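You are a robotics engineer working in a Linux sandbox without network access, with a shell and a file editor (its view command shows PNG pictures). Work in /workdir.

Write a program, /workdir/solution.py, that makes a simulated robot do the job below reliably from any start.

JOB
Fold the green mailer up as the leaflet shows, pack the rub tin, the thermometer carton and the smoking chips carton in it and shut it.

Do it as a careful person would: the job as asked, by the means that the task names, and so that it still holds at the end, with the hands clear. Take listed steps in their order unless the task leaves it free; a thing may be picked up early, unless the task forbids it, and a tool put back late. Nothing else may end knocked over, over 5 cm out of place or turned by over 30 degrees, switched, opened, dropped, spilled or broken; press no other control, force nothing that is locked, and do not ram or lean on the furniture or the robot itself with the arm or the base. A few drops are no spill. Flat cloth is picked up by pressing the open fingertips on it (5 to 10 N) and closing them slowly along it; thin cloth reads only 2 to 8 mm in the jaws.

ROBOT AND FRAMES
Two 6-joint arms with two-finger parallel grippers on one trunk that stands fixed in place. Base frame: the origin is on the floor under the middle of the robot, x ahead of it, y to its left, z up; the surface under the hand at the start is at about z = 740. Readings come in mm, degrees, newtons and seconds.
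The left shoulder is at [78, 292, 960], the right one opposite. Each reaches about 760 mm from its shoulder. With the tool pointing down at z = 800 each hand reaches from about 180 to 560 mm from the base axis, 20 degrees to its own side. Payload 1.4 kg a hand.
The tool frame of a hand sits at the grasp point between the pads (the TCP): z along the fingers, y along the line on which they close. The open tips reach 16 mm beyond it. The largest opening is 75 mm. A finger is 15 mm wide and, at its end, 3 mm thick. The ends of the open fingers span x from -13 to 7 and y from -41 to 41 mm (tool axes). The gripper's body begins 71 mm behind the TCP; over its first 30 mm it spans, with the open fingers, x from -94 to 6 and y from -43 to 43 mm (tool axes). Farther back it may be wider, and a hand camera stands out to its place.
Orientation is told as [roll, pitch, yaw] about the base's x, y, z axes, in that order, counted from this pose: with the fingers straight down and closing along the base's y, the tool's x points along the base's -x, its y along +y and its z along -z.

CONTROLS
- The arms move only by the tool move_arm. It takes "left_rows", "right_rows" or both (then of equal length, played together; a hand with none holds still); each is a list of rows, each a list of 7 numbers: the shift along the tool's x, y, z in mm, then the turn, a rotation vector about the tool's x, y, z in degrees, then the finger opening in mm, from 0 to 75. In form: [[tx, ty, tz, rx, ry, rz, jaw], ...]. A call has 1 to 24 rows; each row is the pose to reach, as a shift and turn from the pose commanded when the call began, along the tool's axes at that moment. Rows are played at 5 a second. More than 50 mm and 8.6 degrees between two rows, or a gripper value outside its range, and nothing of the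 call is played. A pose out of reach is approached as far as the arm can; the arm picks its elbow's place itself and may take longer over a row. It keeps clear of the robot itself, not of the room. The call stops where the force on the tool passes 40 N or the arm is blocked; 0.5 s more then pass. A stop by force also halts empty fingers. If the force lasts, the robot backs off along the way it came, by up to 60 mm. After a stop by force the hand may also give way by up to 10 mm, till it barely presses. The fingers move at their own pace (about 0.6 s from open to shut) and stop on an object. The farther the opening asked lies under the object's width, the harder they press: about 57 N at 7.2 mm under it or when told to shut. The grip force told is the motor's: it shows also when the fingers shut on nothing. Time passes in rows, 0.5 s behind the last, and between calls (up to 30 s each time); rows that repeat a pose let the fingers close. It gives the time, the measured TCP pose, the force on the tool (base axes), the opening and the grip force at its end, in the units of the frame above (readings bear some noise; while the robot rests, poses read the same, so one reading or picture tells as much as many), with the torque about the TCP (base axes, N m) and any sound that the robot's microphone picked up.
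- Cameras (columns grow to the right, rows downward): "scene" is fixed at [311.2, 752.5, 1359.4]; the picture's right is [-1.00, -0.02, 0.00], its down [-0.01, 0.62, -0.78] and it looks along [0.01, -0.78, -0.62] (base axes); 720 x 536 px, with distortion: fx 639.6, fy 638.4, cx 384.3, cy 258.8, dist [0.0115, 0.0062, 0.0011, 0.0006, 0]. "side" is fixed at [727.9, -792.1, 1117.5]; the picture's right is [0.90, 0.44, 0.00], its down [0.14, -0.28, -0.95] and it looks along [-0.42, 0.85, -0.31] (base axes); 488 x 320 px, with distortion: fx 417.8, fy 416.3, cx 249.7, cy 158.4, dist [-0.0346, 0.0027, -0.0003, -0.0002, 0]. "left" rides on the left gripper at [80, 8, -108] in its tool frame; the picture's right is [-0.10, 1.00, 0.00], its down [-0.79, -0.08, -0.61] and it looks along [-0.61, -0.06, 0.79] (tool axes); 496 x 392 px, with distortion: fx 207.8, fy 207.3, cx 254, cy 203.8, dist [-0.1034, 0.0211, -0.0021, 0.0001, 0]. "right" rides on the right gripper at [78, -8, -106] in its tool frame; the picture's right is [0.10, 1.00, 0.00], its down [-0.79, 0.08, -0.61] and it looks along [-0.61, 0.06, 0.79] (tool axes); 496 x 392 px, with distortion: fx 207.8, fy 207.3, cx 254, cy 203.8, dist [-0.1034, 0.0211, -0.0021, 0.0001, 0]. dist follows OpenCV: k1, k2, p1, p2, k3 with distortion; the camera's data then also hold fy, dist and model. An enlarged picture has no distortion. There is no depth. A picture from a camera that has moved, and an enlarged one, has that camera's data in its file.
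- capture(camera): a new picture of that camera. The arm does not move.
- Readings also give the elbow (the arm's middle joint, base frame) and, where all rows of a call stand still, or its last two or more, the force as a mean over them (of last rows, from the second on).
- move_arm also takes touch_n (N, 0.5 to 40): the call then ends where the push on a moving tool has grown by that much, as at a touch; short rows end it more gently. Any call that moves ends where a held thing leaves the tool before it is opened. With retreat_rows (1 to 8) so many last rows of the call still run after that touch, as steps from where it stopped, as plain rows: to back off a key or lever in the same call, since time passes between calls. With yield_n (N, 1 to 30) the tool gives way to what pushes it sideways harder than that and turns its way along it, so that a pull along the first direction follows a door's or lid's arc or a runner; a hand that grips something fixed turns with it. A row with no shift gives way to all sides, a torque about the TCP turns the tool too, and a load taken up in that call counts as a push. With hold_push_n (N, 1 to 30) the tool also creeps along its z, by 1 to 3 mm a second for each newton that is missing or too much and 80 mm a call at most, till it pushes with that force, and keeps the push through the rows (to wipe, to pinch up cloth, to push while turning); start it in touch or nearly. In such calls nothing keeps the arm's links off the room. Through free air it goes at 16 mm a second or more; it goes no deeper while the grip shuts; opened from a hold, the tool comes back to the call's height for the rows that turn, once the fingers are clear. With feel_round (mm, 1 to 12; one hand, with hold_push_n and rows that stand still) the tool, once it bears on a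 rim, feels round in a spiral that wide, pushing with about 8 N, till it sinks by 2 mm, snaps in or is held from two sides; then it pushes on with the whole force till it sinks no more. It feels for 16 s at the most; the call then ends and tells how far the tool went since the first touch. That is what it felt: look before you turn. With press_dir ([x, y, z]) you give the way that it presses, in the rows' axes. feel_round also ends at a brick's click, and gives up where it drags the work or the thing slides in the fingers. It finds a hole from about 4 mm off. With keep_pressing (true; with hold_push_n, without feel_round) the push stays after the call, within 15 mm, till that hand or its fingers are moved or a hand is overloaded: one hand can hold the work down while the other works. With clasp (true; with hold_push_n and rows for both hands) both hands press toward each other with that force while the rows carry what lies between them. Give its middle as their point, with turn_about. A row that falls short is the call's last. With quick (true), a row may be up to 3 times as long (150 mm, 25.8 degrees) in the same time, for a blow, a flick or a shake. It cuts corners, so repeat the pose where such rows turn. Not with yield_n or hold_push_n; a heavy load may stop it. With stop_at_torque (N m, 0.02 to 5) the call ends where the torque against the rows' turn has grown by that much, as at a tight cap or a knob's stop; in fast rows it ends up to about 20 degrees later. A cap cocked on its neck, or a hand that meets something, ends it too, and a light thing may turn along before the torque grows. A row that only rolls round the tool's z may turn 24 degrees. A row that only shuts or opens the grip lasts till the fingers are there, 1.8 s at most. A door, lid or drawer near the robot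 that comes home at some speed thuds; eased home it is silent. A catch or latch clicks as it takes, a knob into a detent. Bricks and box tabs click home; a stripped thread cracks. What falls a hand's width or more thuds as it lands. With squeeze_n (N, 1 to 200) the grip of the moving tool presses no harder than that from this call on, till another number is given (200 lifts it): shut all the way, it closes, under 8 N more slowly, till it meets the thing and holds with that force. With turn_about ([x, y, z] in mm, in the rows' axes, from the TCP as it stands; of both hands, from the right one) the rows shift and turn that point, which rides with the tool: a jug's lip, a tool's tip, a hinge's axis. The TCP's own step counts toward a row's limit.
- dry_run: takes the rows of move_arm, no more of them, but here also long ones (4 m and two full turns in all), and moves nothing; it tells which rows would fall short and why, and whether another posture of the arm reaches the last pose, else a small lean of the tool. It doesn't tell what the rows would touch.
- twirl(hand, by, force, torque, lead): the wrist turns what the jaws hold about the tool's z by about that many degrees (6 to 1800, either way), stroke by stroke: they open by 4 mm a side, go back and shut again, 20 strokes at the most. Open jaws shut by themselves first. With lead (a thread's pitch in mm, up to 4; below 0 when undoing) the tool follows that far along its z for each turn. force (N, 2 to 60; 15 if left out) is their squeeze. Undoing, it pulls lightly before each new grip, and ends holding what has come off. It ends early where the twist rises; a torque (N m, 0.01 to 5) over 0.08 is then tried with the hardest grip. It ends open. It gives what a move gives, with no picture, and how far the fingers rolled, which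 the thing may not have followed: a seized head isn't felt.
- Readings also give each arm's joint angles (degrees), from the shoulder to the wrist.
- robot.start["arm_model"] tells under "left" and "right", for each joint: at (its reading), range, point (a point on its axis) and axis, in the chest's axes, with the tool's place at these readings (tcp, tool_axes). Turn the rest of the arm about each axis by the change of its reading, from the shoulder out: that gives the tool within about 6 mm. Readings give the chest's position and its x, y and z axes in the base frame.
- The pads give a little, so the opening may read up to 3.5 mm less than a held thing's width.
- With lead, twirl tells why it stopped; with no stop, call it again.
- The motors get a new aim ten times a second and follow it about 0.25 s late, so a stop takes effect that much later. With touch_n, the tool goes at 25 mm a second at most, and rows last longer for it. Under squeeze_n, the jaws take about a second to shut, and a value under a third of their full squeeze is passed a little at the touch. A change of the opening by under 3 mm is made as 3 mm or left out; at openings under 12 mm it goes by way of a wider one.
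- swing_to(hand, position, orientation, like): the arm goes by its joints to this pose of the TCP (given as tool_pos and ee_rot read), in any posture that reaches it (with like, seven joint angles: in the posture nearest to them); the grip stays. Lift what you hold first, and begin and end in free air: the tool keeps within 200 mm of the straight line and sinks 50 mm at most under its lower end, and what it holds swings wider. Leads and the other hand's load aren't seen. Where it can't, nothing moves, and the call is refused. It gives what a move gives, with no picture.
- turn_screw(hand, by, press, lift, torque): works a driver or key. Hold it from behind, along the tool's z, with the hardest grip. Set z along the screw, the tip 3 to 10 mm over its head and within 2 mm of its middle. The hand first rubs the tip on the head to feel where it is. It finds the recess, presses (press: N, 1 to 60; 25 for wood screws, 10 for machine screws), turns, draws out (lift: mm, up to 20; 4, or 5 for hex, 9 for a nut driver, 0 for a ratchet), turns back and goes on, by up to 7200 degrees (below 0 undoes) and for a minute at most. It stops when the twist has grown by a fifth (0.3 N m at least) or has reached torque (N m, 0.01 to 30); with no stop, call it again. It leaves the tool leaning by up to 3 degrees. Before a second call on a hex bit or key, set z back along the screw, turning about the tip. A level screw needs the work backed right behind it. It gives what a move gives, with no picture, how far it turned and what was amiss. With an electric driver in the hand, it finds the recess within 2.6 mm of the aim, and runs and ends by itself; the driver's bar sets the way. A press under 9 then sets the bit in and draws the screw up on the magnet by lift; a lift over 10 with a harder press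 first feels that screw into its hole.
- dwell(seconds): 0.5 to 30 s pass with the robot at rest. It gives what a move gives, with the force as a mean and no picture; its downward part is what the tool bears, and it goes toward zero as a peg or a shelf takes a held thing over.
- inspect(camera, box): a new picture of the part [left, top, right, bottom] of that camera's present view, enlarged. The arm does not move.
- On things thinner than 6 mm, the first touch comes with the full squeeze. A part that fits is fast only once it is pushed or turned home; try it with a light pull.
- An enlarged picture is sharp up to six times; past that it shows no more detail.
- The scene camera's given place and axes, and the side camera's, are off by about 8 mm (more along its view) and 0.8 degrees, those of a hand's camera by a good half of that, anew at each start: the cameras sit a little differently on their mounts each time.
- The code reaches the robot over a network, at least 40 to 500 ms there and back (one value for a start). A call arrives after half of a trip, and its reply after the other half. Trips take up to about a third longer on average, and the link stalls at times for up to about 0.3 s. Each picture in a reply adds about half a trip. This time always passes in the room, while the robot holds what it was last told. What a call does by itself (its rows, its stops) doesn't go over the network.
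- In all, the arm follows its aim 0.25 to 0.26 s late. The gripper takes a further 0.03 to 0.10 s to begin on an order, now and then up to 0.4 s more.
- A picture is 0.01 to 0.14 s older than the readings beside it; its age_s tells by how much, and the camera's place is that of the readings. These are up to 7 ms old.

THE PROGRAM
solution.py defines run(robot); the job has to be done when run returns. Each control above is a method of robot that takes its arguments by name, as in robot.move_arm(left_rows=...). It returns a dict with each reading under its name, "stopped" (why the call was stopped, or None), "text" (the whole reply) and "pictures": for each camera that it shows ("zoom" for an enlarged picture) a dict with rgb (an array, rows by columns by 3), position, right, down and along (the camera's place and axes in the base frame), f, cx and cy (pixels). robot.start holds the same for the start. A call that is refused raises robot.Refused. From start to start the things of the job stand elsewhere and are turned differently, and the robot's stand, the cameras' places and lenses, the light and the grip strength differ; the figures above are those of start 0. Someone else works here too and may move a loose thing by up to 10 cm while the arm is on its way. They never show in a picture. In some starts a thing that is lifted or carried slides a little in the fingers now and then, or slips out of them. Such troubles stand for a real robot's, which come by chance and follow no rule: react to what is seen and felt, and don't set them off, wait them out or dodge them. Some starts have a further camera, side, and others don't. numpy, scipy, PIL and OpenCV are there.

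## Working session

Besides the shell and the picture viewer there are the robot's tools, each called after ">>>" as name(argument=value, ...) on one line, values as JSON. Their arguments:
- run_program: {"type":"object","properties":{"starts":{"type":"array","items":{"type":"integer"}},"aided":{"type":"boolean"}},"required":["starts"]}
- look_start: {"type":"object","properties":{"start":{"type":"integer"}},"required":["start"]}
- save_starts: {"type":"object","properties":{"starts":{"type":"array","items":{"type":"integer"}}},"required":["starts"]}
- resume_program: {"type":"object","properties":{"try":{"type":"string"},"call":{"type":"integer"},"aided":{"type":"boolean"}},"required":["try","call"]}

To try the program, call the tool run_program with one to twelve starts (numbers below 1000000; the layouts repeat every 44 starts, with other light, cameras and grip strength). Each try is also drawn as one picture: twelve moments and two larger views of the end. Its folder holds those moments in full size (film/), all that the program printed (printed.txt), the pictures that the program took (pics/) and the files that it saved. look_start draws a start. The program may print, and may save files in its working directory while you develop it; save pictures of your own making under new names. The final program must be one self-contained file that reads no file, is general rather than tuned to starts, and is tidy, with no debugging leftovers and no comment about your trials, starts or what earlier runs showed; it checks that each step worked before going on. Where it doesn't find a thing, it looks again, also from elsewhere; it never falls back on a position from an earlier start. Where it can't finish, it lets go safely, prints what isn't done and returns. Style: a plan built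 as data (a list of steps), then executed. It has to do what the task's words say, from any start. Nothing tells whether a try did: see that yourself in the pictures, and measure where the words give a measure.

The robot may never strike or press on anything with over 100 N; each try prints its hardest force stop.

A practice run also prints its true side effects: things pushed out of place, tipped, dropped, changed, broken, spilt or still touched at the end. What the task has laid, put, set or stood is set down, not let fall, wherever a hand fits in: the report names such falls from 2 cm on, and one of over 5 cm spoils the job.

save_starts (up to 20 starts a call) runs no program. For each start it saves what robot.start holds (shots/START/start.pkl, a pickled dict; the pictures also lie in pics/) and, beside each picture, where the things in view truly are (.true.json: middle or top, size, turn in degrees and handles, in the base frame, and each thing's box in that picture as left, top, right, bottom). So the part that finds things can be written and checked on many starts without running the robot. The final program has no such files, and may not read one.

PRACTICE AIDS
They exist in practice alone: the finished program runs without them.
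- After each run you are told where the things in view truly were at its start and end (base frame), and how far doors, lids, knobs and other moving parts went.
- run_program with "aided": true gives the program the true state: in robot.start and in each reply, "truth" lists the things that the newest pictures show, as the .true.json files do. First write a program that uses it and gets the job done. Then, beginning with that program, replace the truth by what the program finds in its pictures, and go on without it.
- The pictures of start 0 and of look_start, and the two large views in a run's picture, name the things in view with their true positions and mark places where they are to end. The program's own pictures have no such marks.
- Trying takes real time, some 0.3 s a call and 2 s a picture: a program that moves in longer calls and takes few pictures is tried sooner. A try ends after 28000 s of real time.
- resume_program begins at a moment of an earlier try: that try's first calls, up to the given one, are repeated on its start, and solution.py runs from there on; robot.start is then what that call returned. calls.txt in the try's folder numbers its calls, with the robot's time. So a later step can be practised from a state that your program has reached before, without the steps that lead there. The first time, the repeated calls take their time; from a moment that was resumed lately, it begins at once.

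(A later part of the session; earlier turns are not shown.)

```bash
cd /workdir && cat p/f_fold.py
```

```text
# ---------------------------------------------------------------- bringing the mailer to its place

# Places for the box's middle: the best x for the arms, and the depth needed between it and the leaflet.
BACK_PLACE, FRONT_PLACE, WORK_PLACE = (376, 315), (382, 240), (430, 0)


def place_for(rig, place):
    return on_table(min(place[0], rig.free_to - place[1]), 0, -90)


def is_at(rig, goal, distance, angle):
    return all(np.less(apart(rig.box, goal), (distance, angle)))


def sliding_path(rig, goal):
    """Places of the blank from here to the goal, turning about its middle and keeping off the leaflet."""
    start, end = apply(rig.box, BLANK_MIDDLE), apply(goal, BLANK_MIDDLE)
    turn = wrapped(yaw_of(goal) - yaw_of(rig.box))
    limit = max(rig.free_to - 15, *(apply(B, BLANK_RIM)[:, 0].max() for B in (rig.box, goal)))
    count = int(max(np.linalg.norm(end - start) / 14, abs(turn) / 4)) + 1
    path = []
    for t in np.linspace(0, 1, count + 1):
        B = pose(start + t * (end - start), rot("z", yaw_of(rig.box) + t * turn)) @ pose(-BLANK_MIDDLE, np.eye(3))
        path.append(shifted(B, [min(0, limit - apply(B, BLANK_RIM)[:, 0].max()), 0, 0]))
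    return path


def sliding_tilt(hand, point):
    return np.clip((from_shoulder(hand, point)[0] - 400) / 5, 0, 35)


def sliding_axes(rig, hand, point):
    """The hand leans off the walls once they stand, and else as its reach needs."""
    if walls_begun(rig):
        return aimed(-115 * HANDS[hand], 33, -90 * HANDS[hand])
    return aimed(from_shoulder(hand, point)[1], sliding_tilt(hand, point), 0)


def walls_begun(rig):
    return max(rig.angles.get("front", 0), rig.angles.get("back", 0)) > 5


def choose_stroke(rig, path):
    """The two points of the blank that the hands can take farthest along the path, and how far that is."""
    if walls_begun(rig):
        spots = np.array([(-210, 0, 5.0), (210, 0, 5.0)])
    else:
        outline = BLANK.astype(np.float32)
        spots = np.array([(x, y, 5.0) for x in np.arange(-210.0, 211, 35) for y in np.arange(-90.0, 270, 30)
                          if cv2.pointPolygonTest(outline, (x, y), True) > 27])
    places = np.array([apply(B, spots) for B in path[:17]])
    fine = {hand: np.array([[p[0] > 285 + 1.3 * sliding_tilt(hand, p) and from_shoulder(hand, p)[0] < 585
                             and s * p[1] > -110 for p in points] for points in places])
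            for hand, s in HANDS.items()}
    gap = places[:, :, None, 1] - places[:, None, :, 1]
    steps = np.cumprod(fine["left"][:, :, None] & fine["right"][:, None] & (gap > 150), 0).sum(0)
    off_middle = np.linalg.norm((spots[:, None] + spots) / 2 - BLANK_MIDDLE, axis=2)
    merit = 100 * steps + np.minimum(gap[0], 260) / 4 - off_middle / 4
    left, right = np.unravel_index(merit.argmax(), merit.shape)
    return {"left": places[:steps[left, right], left], "right": places[:steps[left, right], right]}


def carried_along(before, after):
    """The motion on the table that takes a pair of points to another."""
    (x0, y0, _), (x1, y1, _) = before[1] - before[0], after[1] - after[0]
    R = rot("z", np.degrees(np.arctan2(y1, x1) - np.arctan2(y0, x0)))
    return pose((np.mean(after, 0) - R @ np.mean(before, 0)) * [1, 1, 0], R)


def slide(rig, place):
    """Slides and turns the blank under a fingertip of each hand to its place for the next fold."""
    goal = place_for(rig, place)
    for _ in range(16):
        rig.look(*HANDS, "scene", slack=(15, 5), **{name: 3 for name in ("front", "back") if name in rig.angles})
        if is_at(rig, goal, 11, 3.5):
            return
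        path = sliding_path(rig, goal)
        tracks = choose_stroke(rig, path)
        if len(tracks["left"]) < 2:
            raise Trouble("the hands do not reach the blank")
        ways = {hand: [rig.from_base(placed(point, sliding_axes(rig, hand, point))) for point in track]
                for hand, track in tracks.items()}
        rig.move(**{hand: way[0].moved(0, 0, 110) for hand, way in ways.items()}, jaw=0, squeeze_n=20)
        ends = drag(rig, 7.5, **ways)
        lift(rig, *HANDS, up=110)
        rig.move(**rig.goal, jaw=75, hold=3)
        rig.box = carried_along([tracks[hand][0] for hand in HANDS], [ends[hand] for hand in HANDS]) @ rig.box
    raise Trouble("the blank does not slide to its place")


# ---------------------------------------------------------------- the front and the back wall

def hold_flat(rig):
    """The left hand holds the blank's left side down with both fingertips."""
    press(rig, 26, left=placed([-215, 0, 5], leaning(33, 0, 0), HEEL).opened(66))


def let_flat_go(rig):
    lift(rig, "left")
    park(rig, "left")


def follow_hold(rig, hand_before, box_before):
    """The blank goes where the soft arm that holds it gives way to."""
    hand = rig.tool("left")
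    R = rot("z", 1.15 * rotvec(hand[:3, :3] @ hand_before[:3, :3].T)[2])
    x, y, _ = apply(hand, HEEL) + R @ (box_before[:3, 3] - apply(hand_before, HEEL))
    rig.box = pose([x, y, TABLE], R @ box_before[:3, :3])


def pinch_up(rig, wall, up_to):
    """Gives a flat wall its first bend.

    One fingertip presses on the card beside the crease, the other bears on the edge of the wall's ear,
    and the hand rolls over the first. Tells whether the ear stayed between the fingers.
    """
    s = 1 if wall == "back" else -1
    outer, inner = np.array([0.5, -37.5 * s, 16]), np.array([0.5, 39 * s, 16])

    def over(height):
        return placed([108, 122.5 * s, height], aimed(90 * s, -3, 180), outer)

    def rolled(tilt, newtons=30):
        return placed([108, 46.2 * s, 5.5], aimed(90 * s, tilt, 180), inner).pressing(newtons)

    rig.go("right", [over(70), over(14)], jaw=75, hold=3)
    rig.look("right", pivot=outer, slack=(10, 3), **{wall: 2})
    rig.exactly("right", over(8), axes=(1, 1, 0))
    rig.go("right", [replace(rolled(-3, newtons), at=TIP) for newtons in (0, 4, 12)], step=4, hold=1)
    level = np.degrees(np.arcsin(s * rig.now("right").T[1, 2]))
    rig.go("right", rolled(level), step=10, hold=2)
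    tilt = 0
    for tilts, jaw, squeeze in (((0, 0, 0), 50, 4), ((1, 2, 3, 4, 5), 50, 4), ((5, 5, 7, 9), 46, 8),
                                (range(12, 25, 3), 42, 9), (range(27, up_to + 1, 3), 38, 11)):
        rig.go("right", [rolled(level + t) for t in tilts], jaw=jaw, squeeze_n=squeeze, hold=1)
        tilt = tilts[-1]
        #D if tilt > 20 or rig.width("right") < 62: trace(rig, f"pinch {tilt}", "right")
        if rig.width("right") < 62:
            break
    held = rig.width("right") >= 62
    rig.go("right", rolled(level + tilt, 6), jaw=75, hold=1)
    rig.go("right", rolled(level + tilt - 4, 0).moved(5, -12 * s, 25), step=15)
    rig.angles[wall] = max(rig.angles.get(wall, 0), 0.5 * (tilt - 18))
    return held


def behind_lid(angle, radius=195, x=52):
    """The shut fingers, reaching in from the right, behind the back wall and lid at this angle."""
    heading, tilt, spin = keyed(angle, [(13, 155, 60, 75), (70, 162, 60, 90), (90, 165, 60, 110),
                                        (130, 171, 45, 150), (170, 178, 30, 178)])
    c, s = cs(angle)
    R = aimed(heading, tilt, spin)
    gap = 6 + 22 * max(0, -R[:, 2] @ [0, -s, c]) / abs(R[0, 2])
    return placed([x, 51.5 + radius * c + gap * s, max(7, 1.5 + radius * s - gap * c)], R)


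def lid_elevation(rig):
    """The angle about the back crease at which the lid's flap is, sag included."""
    _, y, z = on_panel(rig.angles, "tuck", 0, 246.5)[0]
    return np.degrees(np.arctan2(z, y - 51.5))


def look_behind_lid(rig):
    elevation = lid_elevation(rig)
    rig.go("right", [placed([190, 110, 80 + elevation], aimed(160, 60, 75)),
                     behind_lid(max(10, elevation - 5), x=150)], jaw=0, squeeze_n=20, hold=3)
    back = rig.angles["back"]
    rig.look("right", "scene", guesses=({}, {"back": back - 8}, {"back": back + 8}), back=6, lid=3, tuck=2)


def swing_lid(rig, top):
    """Swings the back wall up by a finger behind the lid's flap."""
    before = rig.tool("left"), rig.box
    start = max(2.5, lid_elevation(rig) - 10)
    rig.go("right", [behind_lid(start + 3.5, x=105), behind_lid(start, x=100), behind_lid(start, x=60)], step=12)
    angles = np.arange(top, start + 4, -7)[::-1]
    for part in np.array_split(angles, len(angles) // 7 + 1):
        rig.go("right", [behind_lid(a, x=np.interp(a, [10, 40], [60, 48])) for a in part], step=20, hold=1)
        follow_hold(rig, *before)
    #D trace(rig, "swung", "right")


def start_back_wall(rig):
    """Bends the back wall half way up, which takes the lid off the table."""
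    park(rig, *HANDS)
    rig.look(*HANDS, guesses=({}, {"back": 15}, {"back": 50}), back=6, lid=2)
    hold_flat(rig)
    for _ in range(4):
        if lid_elevation(rig) < 5:
            pinch_up(rig, "back", 51)
            rig.go("right", placed([170, 40, 70], aimed(120, 48, 130)), step=15)
        look_behind_lid(rig)
        if lid_elevation(rig) >= 5:
            break
        park(rig, "right")
    else:
        raise Trouble("the back wall does not come off the table")
    swing_lid(rig, 120)
    rig.go("right", [behind_lid(a, x=48) for a in range(110, 45, -10)] + [behind_lid(48, x=175)], step=25)
    park(rig, "right")
    rig.angles["back"] = 55
    rig.look("right", "scene", guesses=({}, {"back": 40}, {"back": 20}), back=10, lid=4, tuck=2)
    if rig.angles["back"] < 35:
        raise Trouble("the back wall fell back")
    let_flat_go(rig)


def start_front_wall(rig):
    """Bends the front wall so far that a finger can take its edge."""
    park(rig, *HANDS)
    rig.look(*HANDS, front=5, back=4, lid=2)
    hold_flat(rig)
    for _ in range(4):
        if rig.angles["front"] > 5.5:
            let_flat_go(rig)
            return
        pinch_up(rig, "front", 36)
        park(rig, "right")
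        rig.look("right", front=5, back=2)
    raise Trouble("the front wall does not come off the table")


def bear_down(rig, s, effort):
    """Overbends the back (s = 1) or front wall (s = -1) under the finger, since the crease springs back.

    The effort is the angle to go to; what it has over 170 degrees is made up by holding on for longer.
    """
    start = rig.now("right")
    origin = apply(start.T, HEEL)
    radius = np.hypot(s * origin[1] - 51.5, origin[2] - 1.5)
    for force in np.arange(4, 27, 1.5):
        _, y, z = apply(rig.now("right").T, HEEL)
        angle = np.degrees(np.arctan2(max(0, z - 1.5), s * y - 51.5))
        if angle > min(effort, 173) - 1.5:
            break
        along, across = cs(min(158, angle + 4, effort - 4))
        push = np.array([0, -0.7 * s * across, along])
        point = [origin[0], s * (51.5 + radius * along), 1.5 + radius * across]
        rig.go("right", replace(placed(point, start.T[:3, :3], HEEL), force=force * push / np.linalg.norm(push)),
               step=8, hold=1)
    rig.wait(np.clip(1.5 * (effort - angle), 1, 30))
    #D trace(rig, f"bear {effort:.0f} a={angle:.0f} f={force}", "right")
    rig.go("right", rig.now("right"), step=10)


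def set_wall(rig, wall, overbend, upright):
    """Overbends a wall, a little more each time, until it stands by itself at the angle upright."""
    park(rig, *HANDS)
    rig.look(*HANDS, "scene", guesses=({}, {wall: 50}, {wall: 80}), front=5, back=5, lid=3)
    if rig.angles[wall] > upright - 3:
        return
    hold_flat(rig)
    ears = {f"{side}_{wall}_ear": 10 for side in HANDS}
    effort = 155
    for _ in range(6):
        overbend(rig, effort)
        park(rig, "right")
        rig.angles.update({wall: 80}, **{ear: -10 for ear in ears})
        rig.look("right", "scene", guesses=({}, {wall: 90}, {wall: 55}), lid=4, **{"front": 3, "back": 3, wall: 8}, **ears)
        if rig.angles[wall] > upright - 3:
            break
        effort += min(20, (upright - rig.angles[wall]) / 0.6)
    let_flat_go(rig)
    if rig.angles[wall] < upright - 8:
        raise Trouble(f"the {wall} wall does not stay up")


def overbend_back(rig, effort):
    look_behind_lid(rig)
    swing_lid(rig, 130)
    rig.go("right", [behind_lid(128, 160, 48), behind_lid(130, 125, 45), behind_lid(135, 80, 40)], step=15, hold=1)
    bear_down(rig, 1, effort)
    rig.go("right", [behind_lid(a, 90, 45) for a in (140, 125, 110)]
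           + [behind_lid(100, 150), behind_lid(90), behind_lid(75), behind_lid(75, x=175)], step=25)


def before_front(angle, push=0.0, beyond=0.0):
    """The fingers on the front wall's edge, and from 65 degrees on against its face."""
    c, s = cs(angle)
    outward, normal = np.array([0, -c, s]), np.array([0, s, c])
    over = np.clip((angle - 65) / 15, 0, 1)
    way = placed(np.array([-10, -51.5, 1.5]) + (71.5 - 8 * over + beyond) * outward - 1.5 * normal,
                 leaning(-28, np.interp(angle, [10, 90], [22, 15]), 180), np.array([3, -3.8, 11 + 6 * over]))
    return replace(way, force=push * normal - np.interp(angle, [15, 60], [2.5, 0]) * outward)


def overbend_front(rig, effort):
    def clear_of_edge():
        front = rig.angles["front"]
        start = max(7, front) if front < 35 else front - 20
        return start, before_front(start, beyond=8).pressing(0)

    way = clear_of_edge()[1]
    rig.go("right", [way.moved(40, -10, 90), way.moved(0, -5, 20)], jaw=0, squeeze_n=20, hold=3)
    rig.look("right", front=2, back=3)
    start, way = clear_of_edge()
    rig.exactly("right", way)
    rig.go("right", before_front(start), step=5, hold=1)
    rig.go("right", [before_front(a, min(1 + 0.14 * (a - start), np.interp(a, [50, 90], [4.5, 3])))
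                     for a in (*np.arange(start + 4, 50, 4), *np.arange(130, max(50, start), -8)[::-1])], step=10, hold=1)
    bear_down(rig, -1, effort)
    rig.go("right", [before_front(a).pressing(0) for a in np.linspace(135, 70, 6)], step=15)
    rig.go("right", placed([60, -85, 120], leaning(-28, 15, 180), HEEL))


# ---------------------------------------------------------------- the ears and the side walls

def grip(rig, hand, way, approach, squeeze):
    """Comes in with the fingers apart and shuts them on the card. Ways are the right hand's."""
    rig.as_right(hand, [way.moved(*approach), way], jaw=40, hold=1)
    rig.as_right(hand, way, jaw=0, squeeze_n=squeeze, hold=3)


def on_front_wall(angle):
    point = on_panel({"front": angle}, "front", 50, -98, 1.5)[0]
    return placed(point, leaning(-30, 90 - angle, 180))


def clamp_front(rig, hand, newtons):
    """Grips the front wall upright, brings the box to the working place by it, and holds it down."""
    grip(rig, hand, on_front_wall(rig.angles["front"]), (0, 0, 60), 25)
    upright = on_front_wall(88)
    rig.as_right(hand, upright, step=6)
    rig.angles["front"] = 88
    if not is_at(rig, place_for(rig, WORK_PLACE), 8, 2.5):
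        rig.box = place_for(rig, WORK_PLACE)
        rig.as_right(hand, upright, step=10, turn=3, hold=2)
    rig.as_right(hand, upright.pressing(newtons), step=6, hold=1)


def clamp_back_ear(rig, hand):
    """Grips the folded back ear so that the back wall is upright, and holds the box down."""
    def on_ear(back):
        point = on_panel({"back": back, "right_back_ear": 90}, "right_back_ear", 114, 77.5)[0]
        way = placed(point, leaning(0, back - 45, 90))
        return replace(way, at=apply(inv(way.T), [90, 45, 0]))

    grip(rig, hand, on_ear(rig.angles["back"]), (0, -37, 75), 30)
    rig.as_right(hand, [on_ear(88), on_ear(88).pressing(12)], step=6, hold=1)
    rig.angles["back"] = 88


def unclamp(rig, hand):
    here = rig.now(hand)
    rig.go(hand, [rig.goal[hand].pressing(0)], step=8)
    rig.go(hand, rig.goal[hand], jaw=30, hold=2)
    rig.go(hand, rig.goal[hand].moved(*(-45 * here.T[:3, 2] + 35 * UP)))
    park(rig, hand)


def centre_box(rig):
    """Brings the box back to the working place if it has wandered off."""
    if not is_at(rig, place_for(rig, WORK_PLACE), 18, 5):
        clamp_front(rig, "right", 0)
        unclamp(rig, "right")
        rig.look(*HANDS, front=3, back=3, lid=3)


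def against_ear(wall, wall_angle, angle, push=0.0, gap=0.0, radius=38):
    """The shut fingers low on the outer face of a right ear."""
    if wall == "back":
        y = 51.5 + np.interp(angle, [0, 60, 140], [22, 23, 22])
        R = aimed(*keyed(angle, [(0, 178, 58, 100), (70, 165, 57, 80), (170, 130, 56, 48)]))
        downward = push * np.interp(angle, [30, 90], [0, 0.5])
    else:
        y, downward = -69.5, 0
        R = aimed(*keyed(angle, [(0, 120, 32, 18), (70, 150, 26, 18), (170, 200, 20, 18)]))
    ear = f"right_{wall}_ear"
    point, normal = on_panel({wall: wall_angle, ear: angle}, ear, 90 + radius, y)
    facing = np.tanh(3 * normal @ R)
    way = placed(point - gap * normal, R, np.array([0.5 + 6 * facing[0], 3.3 * facing[1], 17.5]))
    return replace(way, force=push * normal - downward * UP)


def push_ear(rig, hand, wall):
    """Pushes an ear round nearly flat onto its wall; it springs back to a right angle."""
    ear, wall_angle = f"{hand}_{wall}_ear", rig.angles[wall]
    start = rig.angles[ear] - (0 if rig.angles[ear] < 10 else 10)

    def at(angle, **options):
        return against_ear(wall, np.interp(angle, [0, 60], [wall_angle, max(wall_angle, 88)]), angle, **options)

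    if wall == "back":
        before = [placed([200, 20, 90], aimed(165, 45, 85)), at(min(start, 0), gap=18, radius=80).moved(0, 0, 10)]
        after = placed([160, 5, 40], aimed(165, 55, 80))
    else:
        before = [placed([170, -50, 100], aimed(150, 25, 30)), at(min(start, 0), gap=18).moved(0, 0, 55)]
        after = at(62, gap=3).moved(0, 0, 70)
    rig.as_right(hand, before + [at(min(start, 0), gap=18)], jaw=0, squeeze_n=20, hold=1)
    rig.as_right(hand, [at(a, push=np.interp(a, [100, 150], [2.3, 3]) * (a >= start))
                        for a in np.arange(168, min(start, 0) - 5, -10)[::-1]], step=10, hold=2)
    #D trace(rig, "ear", hand)
    rig.as_right(hand, [at(a) for a in np.linspace(168, 70, 7)], step=15)
    rig.as_right(hand, after)
    rig.angles[ear] = 86


def fold_ears(rig, hand):
    """Folds in both ears of one side while the other hand holds the front wall."""
    holder = OTHER[hand]
    park(rig, *HANDS)
    rig.look(*HANDS, front=4, back=4, lid=3)
    clamp_front(rig, holder, 18)
    ears = {wall: f"{hand}_{wall}_ear" for wall in ("back", "front")}
    for _ in range(4):
        guesses = [{}] + [{ear: angle} for ear in ears.values() for angle in (-15, 35)]
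        rig.look(hand, guesses=guesses, back=5, lid=3, **{ear: 10 for ear in ears.values()})
        open_ears = [wall for wall, ear in ears.items() if rig.angles[ear] < 68]
        if not open_ears:
            unclamp(rig, holder)
            return
        for wall in open_ears:
            push_ear(rig, hand, wall)
        park(rig, hand)
    raise Trouble(f"the {hand} ears do not stay in")


# stage: outer wall's angle, inner wall's bend, place of the finger on it, the hand's two leans, opening
ROLL = [(0, 5, 4, 49, 60, 0, 0), (1, 16, 12, 49, 58, 0, 0), (2, 35, 15, 49, 52, 6, 0),
        (3, 60, 15, 48, 42, 15, 0), (4, 86, 17, 48, 32, 25, 40), (5, 90, 52, 48, 24, 32, 72),
        (6, 90, 92, 49, 16, 32, 0), (7, 90, 120, 51, 7, 32, 0), (8, 90, 145, 53, 0, 32, 0),
        (9, 90, 165, 55, -5, 32, 0), (10, 90, 180, 57, -7, 32, 0)]


def rolling(stage):
    """The leading finger carries the inner wall up and over; the trailing one then backs the outer wall."""
    outer, bend, radius, tilt, lean, jaw = keyed(stage, ROLL)

    def direction(angle):
        return np.array([cs(angle)[0], 0, cs(angle)[1]])

    along, normal = direction(outer + bend), direction(outer + bend + 90)
    point = np.array([93.2, -5, 1.5]) + 71.1 * direction(outer) + 7 * direction(outer + bend / 3) + radius * along
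    point -= normal * (1.5 + (69.3 - radius) * np.tan(np.radians(max(0, 90 - tilt - outer - bend))))
    if stage > 5:
        span = 94.7 + np.interp(stage, [5, 6, 7], [30, 4, -2]) - point[0]
        c, s = cs(tilt)
        jaw = min(72, span / c if tilt > 0 else span * c - (72 - point[2]) * s)
    R = rot("y", tilt) @ leaning(0, lean, 90)
    at = np.array([np.interp(stage, [1, 4], [0.5, 5]), jaw / 2 + 1.7 + 1.7 * np.tanh(3 * normal @ R[:, 1]), 17.5])
    if stage <= 6:
        force = np.interp(stage, [3, 5], [1.6, 2.5]) * normal + np.interp(stage, [2, 3, 5, 6], [-1.5, 0, 0, 1]) * along
    else:
        force = np.array([np.interp(stage, [6, 8], [-1, 0]), 0, -3.5])
    return replace(placed(point, R, at), force=force, jaw=jaw)


def get_under_side(rig, hand, held_y):
    """The holding hand tips the box, so that this hand's fingers can slide under the flat side."""
    holder = OTHER[hand]
    edge = np.array([-93.0 * HANDS[holder], 0, 0])
    level = replace(rig.now(holder), T=rig.goal[holder].T)

    def tipped(angle):
        return replace(level, T=turned(rot("y", -angle * HANDS[holder]), edge) @ level.T)

    def flat_hand(x, z):
        return placed([x, 0, z], leaning(-60, 0, 90))

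    rig.go(holder, [level, tipped(4.5), tipped(9)], step=8)
    rig.as_right(hand, [flat_hand(275, 90), flat_hand(265, 12)], jaw=0, squeeze_n=40, hold=1)
    #D trace(rig, "tipped", hand)
    rig.as_right(hand, flat_hand(220, 9), step=15, hold=1)
    held = replace(level, at=apply(inv(level.T), edge + [0, held_y, 0]))
    rig.go(holder, [tipped(4.5), level, held.pressing(14)], step=8, hold=1)


def roll_side(rig, hand):
    """Raises a side's outer wall and rolls its inner wall over the ears, till the tab sits in its slot."""
    holder = OTHER[hand]
    outer, ridge, inner = (f"{hand}_{part}" for part in ("outer", "ridge", "inner"))
    done = {outer: 90, ridge: 82, inner: 98}
    half_done = [{outer: 45, ridge: 10, inner: 10}, {outer: 50, ridge: 45, inner: 45}, {outer: 70, ridge: 60, inner: 50}]

    def is_rolled(*cameras):
        rig.look(*cameras, guesses=[{}, done, dict.fromkeys(done, 0), *half_done],
                 front=4, back=4, lid=3, **dict.fromkeys(done, 8))
        return abs(rig.angles[outer] - 90) < 8 and rig.angles[ridge] + rig.angles[inner] > 150

    park(rig, *HANDS)
    if is_rolled(*HANDS):
        rig.angles.update(done)
        return
    first = rig.angles.get(f"{holder}_outer", 0) < 45
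    if first:
        clamp_back_ear(rig, holder)
    else:
        clamp_front(rig, holder, 14)
    rig.look(hand, slack=(6, 3), front=2, back=2, **dict.fromkeys(done, 2))
    get_under_side(rig, hand, 45 if first else -50)
    for start, end in ((1, 12), (13, 21), (22, 30)):
        rig.as_right(hand, [rolling(third / 3) for third in range(start, end + 1)], step=14, hold=1)
        #D trace(rig, f"roll {end // 3}", hand)
    over = rolling(10).pressing(0).opened(None)
    rig.as_right(hand, over, jaw=0, squeeze_n=8, hold=3)
    rig.as_right(hand, over.pressing(8), step=5, hold=1)
    #D trace(rig, "squeezed", hand)
    rig.as_right(hand, over, jaw=40, hold=2)
    rig.as_right(hand, over.moved(0, -30, 90))
    park(rig, hand)
    unclamp(rig, holder)
    if not is_rolled(*HANDS):
        raise Trouble(f"the {hand} side did not lock")
    rig.angles.update(done)
```

```bash
cd /workdir && cat p/d_rig.py p/g_lid.py
```

```text
# ---------------------------------------------------------------- moving and looking

TIP = np.array([0.5, 0, 16.0])  # middle of the shut fingers' end, in the tool's frame
HEEL = np.array([6.5, 0, 16.0])  # its corner on the camera's side
UP = np.array([0, 0, 1.0])


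@dataclass
class Way:
    """A pose of the tool in the box's frame, with the force that it is to give at its point `at`."""
    T: np.ndarray
    force: np.ndarray = field(default_factory=lambda: np.zeros(3))
    at: np.ndarray = field(default_factory=TIP.copy)
    jaw: Optional[float] = None

    def moved(self, *by):
        return replace(self, T=shifted(self.T, by))

    def pressing(self, newtons):
        return replace(self, force=-newtons * UP)

    def opened(self, jaw):
        return replace(self, jaw=jaw)


def placed(point, R, at=TIP):
    """The tool with these axes and its point `at` on the given point."""
    return Way(pose(np.asarray(point, float) - R @ at, R), at=at)


def aimed(heading, tilt, spin):
    """Tool axes: the fingers, spun about the vertical, tilt from straight down toward heading."""
    c, s = cs(heading)
    return rot((s, -c, 0), tilt) @ rot("z", spin) @ DOWN


def leaning(to_x, to_y, spin):
    """Tool axes: the fingers, spun about the vertical, lean toward +X and then toward +Y."""
    return rot("x", to_y) @ rot("y", -to_x) @ rot("z", spin) @ DOWN


def for_hand(hand, ways):
    """Ways written for the right hand, as this hand takes them."""
    if isinstance(ways, list):
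        return [for_hand(hand, way) for way in ways]
    if hand == "right":
        return ways
    box, tool = np.diag([-1.0, 1, 1]), np.diag([1.0, -1, 1])
    return Way(pose(box @ ways.T[:3, 3], box @ ways.T[:3, :3] @ tool), box @ ways.force, tool @ ways.at, ways.jaw)


class Rig:
    """The robot, with what is known about its errors, the mailer and the things."""

    def __init__(self, robot):
        self.robot, self.reply = robot, robot.start
        pictures = robot.start["pictures"]
        self.sag = {hand: USUAL_SAG for hand in HANDS}
        self.mount = {hand: inv(read_pose(self.reply, hand)) @ told_pose(pictures[hand]) for hand in HANDS}
        self.drift = {hand: np.zeros(3) for hand in HANDS}
        self.fixed = {name: told_pose(p) for name, p in pictures.items() if name not in HANDS}
        self.fixed_slack = {name: (12, 1) for name in self.fixed}
        self.command = {hand: read_pose(self.reply, hand) for hand in HANDS}
        self.jaw = {hand: 75.0 for hand in HANDS}
        self.goal = {}
        self.box = on_table(400, 0, -90)
        self.angles = {}
        self.things = {}  # name: pose in the base frame
        self.packed, self.carried = [], None
        self.free_from = None  # the x from which on the table bears a thing
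        self.free_to = None  # the x up to which the table is clear of the leaflet
        self.clicks = 0

    def tool(self, hand):
        """The tool's true pose in the base frame, as well as it is known."""
        return shifted(forward(hand, read_joints(self.reply, hand) + self.sag[hand]), self.drift[hand])

    def now(self, hand):
        return Way(inv(self.box) @ self.tool(hand))

    def width(self, hand):
        return self.reply[hand + "_width"]

    def from_base(self, way):
        return replace(way, T=inv(self.box) @ way.T, force=way.force @ self.box[:3, :3])

    def joints_for(self, hand, way):
        """The joint command for a way. The joints are soft, so a force is asked for by overshooting."""
        T = shifted(self.box @ way.T, -self.drift[hand])
        q = inverse(hand, T)
        if q is None:
            return None
        point, force = apply(T, way.at), self.box[:3, :3] @ way.force
        torques = [np.cross(axis, point - origin) @ force / 1000 for origin, axis in chain(hand, q)[1]]
        return q + np.degrees(torques / STIFFNESS) - self.sag[hand]

    def rows_for(self, hand, ways, step, turn, jaw):
        start, opening, rows = self.command[hand], self.jaw[hand] if jaw is None else jaw, []
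        for way in ways:
            q = self.joints_for(hand, way)
            if joint_room(q) < 1:
                raise Trouble(f"the {hand} arm does not reach {np.round((self.box @ way.T)[:3, 3])}")
            end, last_opening = forward(hand, q), opening if way.jaw is None else way.jaw
            distance, angle = apart(start, end)
            change = q - inverse(hand, start)
            long_way = abs(change[5]) > 110  # then the shortest turn may lead through the wrist's stop
            count = int(max(distance / step, (np.abs(change).sum() if long_way else angle) / turn,
                            np.abs(change).max() / 10)) + 1
            for t in np.linspace(0, 1, count + 1)[1:]:
                T = between(start, end, t)
                if long_way:
                    T = pose(T[:3, 3], forward(hand, q - (1 - t) * change)[:3, :3])
                rows.append((T, opening + (last_opening - opening) * t))
            start, opening = end, last_opening
        self.goal[hand] = ways[-1]
        return rows

    def move(self, left=None, right=None, step=35, turn=7.5, jaw=None, hold=0, carrying=False, **options):
        """Takes the hands through their ways, and holds the last one for some rows."""
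        paths = {hand: self.rows_for(hand, ways if isinstance(ways, list) else [ways], step, turn, jaw)
                 for hand, ways in (("left", left), ("right", right)) if ways is not None}
        length = max(map(len, paths.values())) + hold
        paths = {hand: rows + rows[-1:] * (length - len(rows)) for hand, rows in paths.items()}
        while paths:
            paths = self.play(paths, carrying, options)

    def play(self, paths, carrying, options):
        """Plays one call's worth of the paths and returns what is left of them."""
        rows = {}
        for hand, path in paths.items():
            steps = [(inv(self.command[hand]) @ T, jaw) for T, jaw in path[:24]]
            rows[hand + "_rows"] = [np.r_[T[:3, 3], rotvec(T[:3, :3]), np.clip(jaw, 0, 75)].tolist()
                                    for T, jaw in steps]
        self.reply = self.robot.move_arm(**rows, **options)
        lines = self.reply["text"].split("\n")
        self.clicks += any("click" in line for line in lines)
        for hand, path in paths.items():
            self.command[hand], self.jaw[hand] = path[:24][-1]
        cut = self.reply["stopped"]
        short = [line for line in lines if "out of reach" in line]
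        #D if cut or short: log("  STOP", (cut or short[0])[:200])
        if not cut:
            if any(float(mm) > 8 for line in short for mm in re.findall(r"short by ([\d.]+) mm", line)):
                raise Trouble(short[0])
            return {hand: path[24:] for hand, path in paths.items() if path[24:]}
        wanted, self.command = self.command, {hand: read_pose(self.reply, hand) for hand in HANDS}
        if carrying or "left the tool" not in cut:
            raise Trouble(cut)
        # Card that slides off a finger ends the call, too: both hands take up their paths again.
        length = len(next(iter(paths.values())))
        done = min(length - 1, int(cut.split("row ")[1].split()[0]))
        paths = {hand: paths.get(hand, [(wanted[hand], self.jaw[hand])] * length)[done:] for hand in HANDS}
        count = int(max(np.max(np.divide(apart(self.command[hand], path[0][0]), (15, 7)))
                        for hand, path in paths.items())) + 1
        return {hand: [(between(self.command[hand], path[0][0], i / count), path[0][1])
                       for i in range(1, count)] + path for hand, path in paths.items()}

    def go(self, hand, ways, **options):
        self.move(**{hand: ways}, **options)

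    def as_right(self, hand, ways, **options):
        self.go(hand, for_hand(hand, ways), **options)

    def both(self, ways, **options):
        self.move(left=for_hand("left", ways), right=ways, **options)

    def exactly(self, hand, way, axes=(1, 1, 1)):
        """Goes to a way in free air, and takes out what the joints' friction leaves of it."""
        extra = np.zeros(3)
        for gain in (1, 0.7, 0.7, 0):
            self.go(hand, way.moved(*extra), hold=2)
            error = (apply(self.now(hand).T, way.at) - apply(way.T, way.at)) * axes
            if np.linalg.norm(error) < 1:
                break
            extra = np.clip(extra - gain * error, [-12, -12, -5], 12)

    def settle(self, hand):
        """In free air the tool rests where it is told to; if it doesn't, the count of its command is off."""
        measured = read_pose(self.reply, hand)
        distance, angle = apart(self.command[hand], measured)
        if distance > 9 or angle > 2.5:
            #D log("  settle", hand, round(distance, 1), round(angle, 1))
            self.command[hand] = measured

    def wait(self, seconds):
        self.reply = self.robot.dwell(seconds=seconds)

    def view(self, camera, pivot=TIP):
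        reply = self.robot.capture(camera=camera)
        picture = reply["pictures"][camera]
        if camera not in HANDS:
            return View(picture, self.fixed[camera], self.fixed_slack[camera], self.box[:3, 3], False)
        self.reply = {**self.reply, **reply}
        T = self.tool(camera)
        return View(picture, T @ self.mount[camera], (2.5, 0.8), apply(T, pivot), True)

    def look(self, *cameras, pivot=TIP, slack=(8, 3), guesses=({},), **free):
        """Measures the mailer's place and the creases named in free, which are known to within their spread.

        The fit starts from each of the guesses (angles that differ from the expected) and keeps the best.
        """
        self.drift.update({camera: np.zeros(3) for camera in cameras if camera in HANDS})
        views = [self.view(camera, pivot) for camera in cameras]

        def best_fit(views, box, slack):
            fits = [fit_mailer(views, box, {**self.angles, **guess}, free, slack) for guess in guesses]
            return max(fits, key=lambda fit: fit.score)

        fit = best_fit(views, self.box, slack)
        #D seen(self, cameras, views, fit, free)
        if not fit.sound:
            more = [camera for camera in (*self.fixed, *HANDS) if camera not in cameras]
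            cameras, views = [*cameras, *more], views + [self.view(camera) for camera in more]
            fit = best_fit(views, self.box, slack)
            for reach, turn in ((140, 30), (280, 180)):
                found = best_fit(views, search_mailer(views, self.box, self.angles, reach, turn), (20, 6))
                fit = max(fit, found, key=lambda f: f.score)
                #D seen(self, cameras, views, fit, free)
                if fit.sound:
                    break
            else:
                raise Trouble("the mailer does not look as expected")
        self.box, self.angles = fit.box, fit.angles
        for camera, view, move in zip(cameras, views, fit.camera_moves):
            if camera in HANDS:
                self.drift[camera] = self.drift[camera] + apply(move, view.pivot) - view.pivot
        return fit


def from_shoulder(hand, point):
    """Distance and heading from the arm's first joint to a point of the base frame."""
    x, y = point[0] - 60, point[1] - 300 * HANDS[hand]
    return np.hypot(x, y), np.degrees(np.arctan2(y, x))


def reaching(rig, hand, point, tilt=0.0, turn=0.0, spin=0.0):
    """A way to a point of the base frame, tilted away from the shoulder as far as the reach needs."""
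    heading = from_shoulder(hand, point)[1]
    for more in range(0, 45, 3):
        way = rig.from_base(placed(point, aimed(heading + turn * (1 - more / 60), tilt + more, heading + spin)))
        if joint_room(rig.joints_for(hand, way)) > 6:
            break
    return way


def park(rig, *hands):
    """Beside the box, where the hands are out of each other's way and their cameras see it."""
    way = placed([185, -40, 150], leaning(-15, 0, 160), HEEL)
    rig.move(**{hand: for_hand(hand, way) for hand in hands}, hold=4)
    for hand in hands:
        rig.settle(hand)


def raise_hands(rig, *hands, tilt=0):
    """High over the table's sides, from where the cameras overlook it."""
    rig.move(**{hand: rig.from_base(placed([320 + 2 * tilt, 230 * HANDS[hand], TABLE + 250], aimed(0, tilt, 0)))
                for hand in hands}, hold=4, step=45)
    for hand in hands:
        rig.settle(hand)


def lift(rig, *hands, up=70):
    """Takes the force off and rises."""
    ways = {hand: rig.goal[hand].pressing(0).opened(None) for hand in hands}
    rig.move(**{hand: way.moved(0, 0, 8) for hand, way in ways.items()}, step=12)
    rig.move(**{hand: way.moved(0, 0, up) for hand, way in ways.items()})


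def press(rig, newtons, **ways):
    """Comes down on the ways from above, and presses on them."""
    rig.move(**{hand: [way.moved(0, 0, 55), way.moved(0, 0, 4)] for hand, way in ways.items()}, hold=1)
    rig.move(**{hand: way.pressing(4) for hand, way in ways.items()}, step=4)
    rig.move(**{hand: way.pressing(newtons) for hand, way in ways.items()}, step=10, hold=1)


def drag(rig, newtons, **ways):
    """Presses the fingertips on their first ways and pulls them through the others; tells where they got to.

    A fingertip that is held back digs in, so the pull is raised until it keeps up.
    """
    tips = {hand: np.array([apply(way.T, TIP) for way in path]) for hand, path in ways.items()}
    pull, last = dict.fromkeys(ways, 0.65 * newtons), len(next(iter(ways.values()))) - 1
    press(rig, newtons, **{hand: path[0] for hand, path in ways.items()})
    index, stuck = 1, 0
    while index <= last and stuck < 6:
        steps = {hand: tips[hand][index] - tips[hand][index - 1] for hand in ways}
        heading = {hand: step / max(5, np.linalg.norm(step)) for hand, step in steps.items()}
        rig.move(**{hand: replace(path[index], force=pull[hand] * heading[hand] - newtons * UP)
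                    for hand, path in ways.items()}, step=20, hold=1)
        lag = {hand: (tips[hand][index] - apply(rig.now(hand).T, TIP)) @ heading[hand] for hand in ways}
        for hand in ways:
            pull[hand] = np.clip(pull[hand] + np.clip(0.1 * lag[hand], -1.5, 1.3), 1, 2 * newtons)
        index, stuck = (index + 1, 0) if max(lag.values()) < (11 if index < last else 4) else (index, stuck + 1)
        #D if stuck > 2 or index > last: trace(rig, f"drag {index}/{last} {stuck} {ints(pull.values())}", *ways)
    ends = {hand: rig.now(hand) for hand in ways}
    rig.move(**{hand: way.pressing(3) for hand, way in ends.items()}, step=10)
    return {hand: apply(rig.box @ way.T, TIP) for hand, way in ends.items()}


def let_go(rig):
    """Takes the hands off whatever they touch, along the fingers and upward."""
    for hand in HANDS:
        here = rig.now(hand)
        back = here.moved(*(-50 * here.T[:3, 2]))
        for ways in ([here.opened(min(75, rig.width(hand) + 14))] * 3, [back], [back.moved(0, 0, 70)]):
            try:
                if here.T[2, 3] < 230:
                    rig.go(hand, ways, step=15)
            except (Trouble, rig.robot.Refused):
                continue


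# ---------------------------------------------------------------- the lid

ACROSS_FLAP = np.array([[0, 0, -1.0], [-1, 0, 0], [0, 1, 0]])  # fingers in a panel's plane, from its right


def on_flap(angles, flap, x, y, slant, back_off=0.0):
    """The fingers on both faces of a flap, reaching in from the right at a slant."""
    F = frames(angles)[flap]
    R = F[:3, :3] @ rot("z", slant) @ ACROSS_FLAP
    return placed(apply(F, [x, y, 1.5]) - back_off * R[:, 2], R)


def look_at_lid(rig, guesses=({},), **free):
    park(rig, *HANDS)
    rig.look(*HANDS, *rig.fixed, guesses=guesses, slack=(12, 4), **{"back": 2, "lid": 4, "tuck": 4, **free})


def bend_tuck(rig):
    """Gives the lid's front flap a first bend. Bent more, it would no longer hold the lid shut."""
    look_at_lid(rig, ({}, {"tuck": 36}), tuck=8)
    if rig.angles["tuck"] > 24:
        return
    centre_box(rig)
    angles = dict(rig.angles)

    def at(tuck, newtons=0.0, back_off=0.0):
        bent = {**angles, "tuck": tuck, "lid": angles["lid"] + np.interp(tuck, [0, 60], [0, -2])}
        return replace(on_flap(bent, "tuck", 48, 262.2, 45, back_off), force=newtons * np.array([0, 0.35, -1]))

    start = angles["tuck"]
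    rig.as_right("left", [at(start, back_off=70), at(start)], jaw=40, hold=1)
    rig.as_right("left", at(start), jaw=0, squeeze_n=25, hold=3)
    rig.as_right("left", [at(a, np.interp(a, [0, 15], [2, 5])) for a in np.linspace(start, 82, 12)], hold=1)
    #D trace(rig, "bent", "left")
    rig.as_right("left", [at(a, np.interp(a, [42, 82], [0, 5])) for a in np.linspace(82, 42, 7)])
    rig.as_right("left", at(42), jaw=40, hold=2)
    rig.as_right("left", at(42, back_off=65))
    rig.angles["tuck"] = 38
    look_at_lid(rig, ({}, {"tuck": 10}), tuck=8)
    if rig.angles["tuck"] < 24:
        raise Trouble("the lid's flap did not take the bend")


WINGS = [f"{hand}_wing" for hand in HANDS]


def astride_wing(angles, wing, push=0.0, gap=0.0):
    """One finger on the wing's outer face; the other comes up behind the lid as the wing folds over."""
    point, normal = on_panel({**angles, "right_wing": wing}, "right_wing", 125, 168)
    point = point - (1.5 + gap) * normal
    lid = frames(angles)["lid"]
    height = apply(inv(lid), point)[2]
    jaw = np.clip(height + np.interp(wing, [90, 120, 170], [12, 3, -2]), 7, 58) if wing >= 90 else 56
    R = lid[:3, :3] @ rot("x", -90) @ aimed(180, 78, 180)
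    way = placed(point, R, np.array([0.5, -np.sign(R[1, 1]) * (jaw / 2 + 1.6), 17]))
    return replace(way, force=np.array([-push, 0, -0.3 * push]), jaw=jaw)


def start_wings(rig):
    """Bends both of the lid's wings forward at once, so that the box stays where it is."""
    look_at_lid(rig, ({}, dict.fromkeys(WINGS, 45)), **dict.fromkeys(WINGS, 8))
    if min(rig.angles[wing] for wing in WINGS) > 28:
        return
    centre_box(rig)
    angles = dict(rig.angles)

    def at(share, back_off=0.0):
        """Each hand, this share of the way from its wing's present angle to 94 degrees."""
        return {hand: for_hand(hand, on_flap({**angles, "right_wing": angles[wing] * (1 - share) + 94 * share},
                                             "right_wing", 122, 176, 20, back_off))
                for hand, wing in zip(HANDS, WINGS)}

    def through(shares, newtons):
        rig.move(**{hand: [at(share)[hand].pressing(newtons) for share in shares] for hand in HANDS}, hold=1)

    rig.move(**at(0, 60), jaw=40)
    rig.move(**at(0), hold=1)
    rig.move(**at(0), jaw=0, squeeze_n=20, hold=3)
    through(np.linspace(0, 1, 14), 1)
    #D trace(rig, "bent", *HANDS)
    through(np.linspace(1, 0.5, 7), 0)
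    rig.move(**at(0.5), jaw=30, hold=2)
    rig.move(**at(0.5, 50))
    rig.angles.update(dict.fromkeys(WINGS, 45))
    look_at_lid(rig, ({}, *({wing: 0} for wing in WINGS)), **dict.fromkeys(WINGS, 8))
    if min(rig.angles[wing] for wing in WINGS) < 28:
        raise Trouble("a wing did not take the bend")


def finish_wings(rig):
    """Squeezes both wings over onto the lid; they spring back to a right angle."""
    for seconds in (3, 15, 30, None):
        look_at_lid(rig, ({}, dict.fromkeys(WINGS, 45), dict.fromkeys(WINGS, 85)), **dict.fromkeys(WINGS, 8))
        start = min(rig.angles[wing] for wing in WINGS)
        if start > 82:
            return
        if seconds is None:
            raise Trouble("the wings do not stay in")
        centre_box(rig)
        rig.both(astride_wing(rig.angles, start).moved(45, 0, 14), hold=3)
        rig.look(*HANDS, lid=4, **dict.fromkeys(WINGS, 6))
        angles = dict(rig.angles)
        rig.both(astride_wing(angles, start, gap=6), squeeze_n=15, hold=1)
        for first, last in ((start, 90), (90, 130), (130, 165)):
            rig.both([astride_wing(angles, a, np.interp(a, [46, 90, 130, 150, 170], [0, 2.8, 3.5, 3, 0]))
                      for a in np.linspace(first, last, 6)], step=10, hold=2)
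        rig.wait(seconds)
        #D trace(rig, "wings", *HANDS)
        rig.both([astride_wing(angles, a) for a in np.linspace(160, 90, 6)]
                 + [astride_wing(angles, 90).moved(70, 0, 21)], step=15)
        rig.angles.update(dict.fromkeys(WINGS, 88))


def on_tuck(angles, lid, tuck, lean, jaw):
    """The front finger on the flap's outer face, with the rear finger behind the lid."""
    point = on_panel({**angles, "lid": lid, "tuck": tuck}, "tuck", 0, 269.2)[0]
    R = leaning(-35, lean, 180)
    side = -np.sign(R[1, 1]) * (jaw / 2 + np.interp(lid + tuck, [70, 130], [2, 0]))
    return placed(point, R, np.array([5, side, 17.5])).opened(jaw)


def over_corner(angles, lid, depth, jaw):
    """The rear finger flat on the lid, this far from the flap's crease; the front finger holds the flap in."""
    point = on_panel({**angles, "lid": lid}, "lid", 0, 222.2 - depth)[0]
    R = leaning(-35, lid, 180)
    return placed(point, R, np.array([5, np.sign(R[1, 1]) * (jaw / 2 + 0.3), 17.5])).opened(jaw)


def on_lid(angles, lid):
    """A fingertip of the left hand on the lid."""
    point = on_panel({**angles, "lid": lid}, "lid", -48, 192.2)[0]
    return placed(point + 2.5 * UP, leaning(25, 10, 0), TIP + 1.5 * UP)


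def take_lid(rig):
    """Wedges the lid's corner between the right fingers, the flap bent in. Gives the depth of the grip."""
    angles = dict(rig.angles)
    lid, tuck = angles["lid"], angles["tuck"]
    near = on_tuck(angles, lid, tuck - 12, 16, 72)
    rig.go("right", [near.moved(110, 0, 35), near.moved(0, 3, 25), near], squeeze_n=15, hold=1)
    # stage: lid, flap, the hand's lean, push, its direction, opening
    keys = [(0, lid, tuck, 16, 0, -30, 72), (1, lid + 4, tuck + 15, 14, 2, -22, 72),
            (2, lid + 6, max(80, tuck + 20), 10, 3, -4, 68), (3, lid + 6, 104, 6, 3, 2, 60)]
    ways = []
    for stage in np.linspace(0, 3, 10):
        lid_now, tuck_now, lean, push, direction, jaw = keyed(stage, keys)
        c, s = cs(direction)
        ways.append(replace(on_tuck(angles, lid_now, tuck_now, lean, jaw), force=push * np.array([0, s, -c])))
    rig.go("right", ways, step=10, hold=2)
    #D trace(rig, "push", "right")
    depth = 16.5
    rig.go("right", over_corner(angles, lid + 7, depth - 4, 52).pressing(3), step=5)
    for _ in range(4):
        way = over_corner(angles, lid + 7, depth, 45).pressing(3)
        rig.go("right", way, step=4, hold=2)
        _, y, z = apply(rig.now("right").T, way.at)
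        lack = 22.5 - (99.7 - np.hypot(y - 51.5, z - 72.5))
        if abs(lack) < 1.5:
            break
        depth += np.clip(lack, -6, 6)
    rig.go("right", over_corner(angles, lid + 7, depth, 41).pressing(3), hold=2)
    #D trace(rig, f"wedge {depth:.0f}", "right")
    rig.angles.update(lid=lid + 7, tuck=120)
    return depth


def shut_lid(rig):
    """Turns the lid down with its flap held in, and presses it home with the other hand."""
    look_at_lid(rig, tuck=8, **dict.fromkeys(WINGS, 5))
    centre_box(rig)
    depth = take_lid(rig)
    rig.look("left", *rig.fixed, lid=5, tuck=8)
    for first, last in ((rig.angles["lid"], 33), (33, 55)):
        rig.go("right", [over_corner(rig.angles, a, depth, 41).pressing(np.interp(a, [10, 25], [3, 4]))
                         for a in np.linspace(first, last, 6)], step=8, hold=2)
        #D trace(rig, f"turn {last}", "right")
    rig.angles["lid"] = 60
    rig.look("left", *rig.fixed, slack=(10, 3), lid=6, tuck=8)
    angles, lid = dict(rig.angles), rig.angles["lid"]
    rig.go("left", [on_lid(angles, lid).moved(0, 0, 45), on_lid(angles, lid).moved(0, 0, 6)], jaw=0, hold=1)
    rig.go("left", on_lid(angles, max(lid, 61)).pressing(4), step=4, hold=2)
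    #D trace(rig, "second", "left")
    off = -2 * frames(angles)["lid"][:3, 2]
    rig.go("right", [over_corner(angles, lid, d, jaw).moved(*off) for d, jaw in ((14, 44), (4, 46), (-12, 46))],
           step=8, hold=1)
    #D trace(rig, "let go", "left")
    rig.go("right", over_corner(angles, lid, -12, 50).moved(60, -30, 50))
    park(rig, "right")
    for angle, newtons in ((75, 4), (86, 5), (90, 10)):
        rig.go("left", on_lid(angles, angle).pressing(newtons), step=6, hold=1)
    #D trace(rig, "pressed", "left")
    rig.wait(25)
    lift(rig, "left", up=90)
    rig.angles.update(lid=90, tuck=90)
    look_at_lid(rig, ({}, {"lid": 75}, {"lid": 55, "tuck": 70}), lid=8)
    if rig.angles["lid"] < 85:
        raise Trouble("the lid does not stay shut")
```

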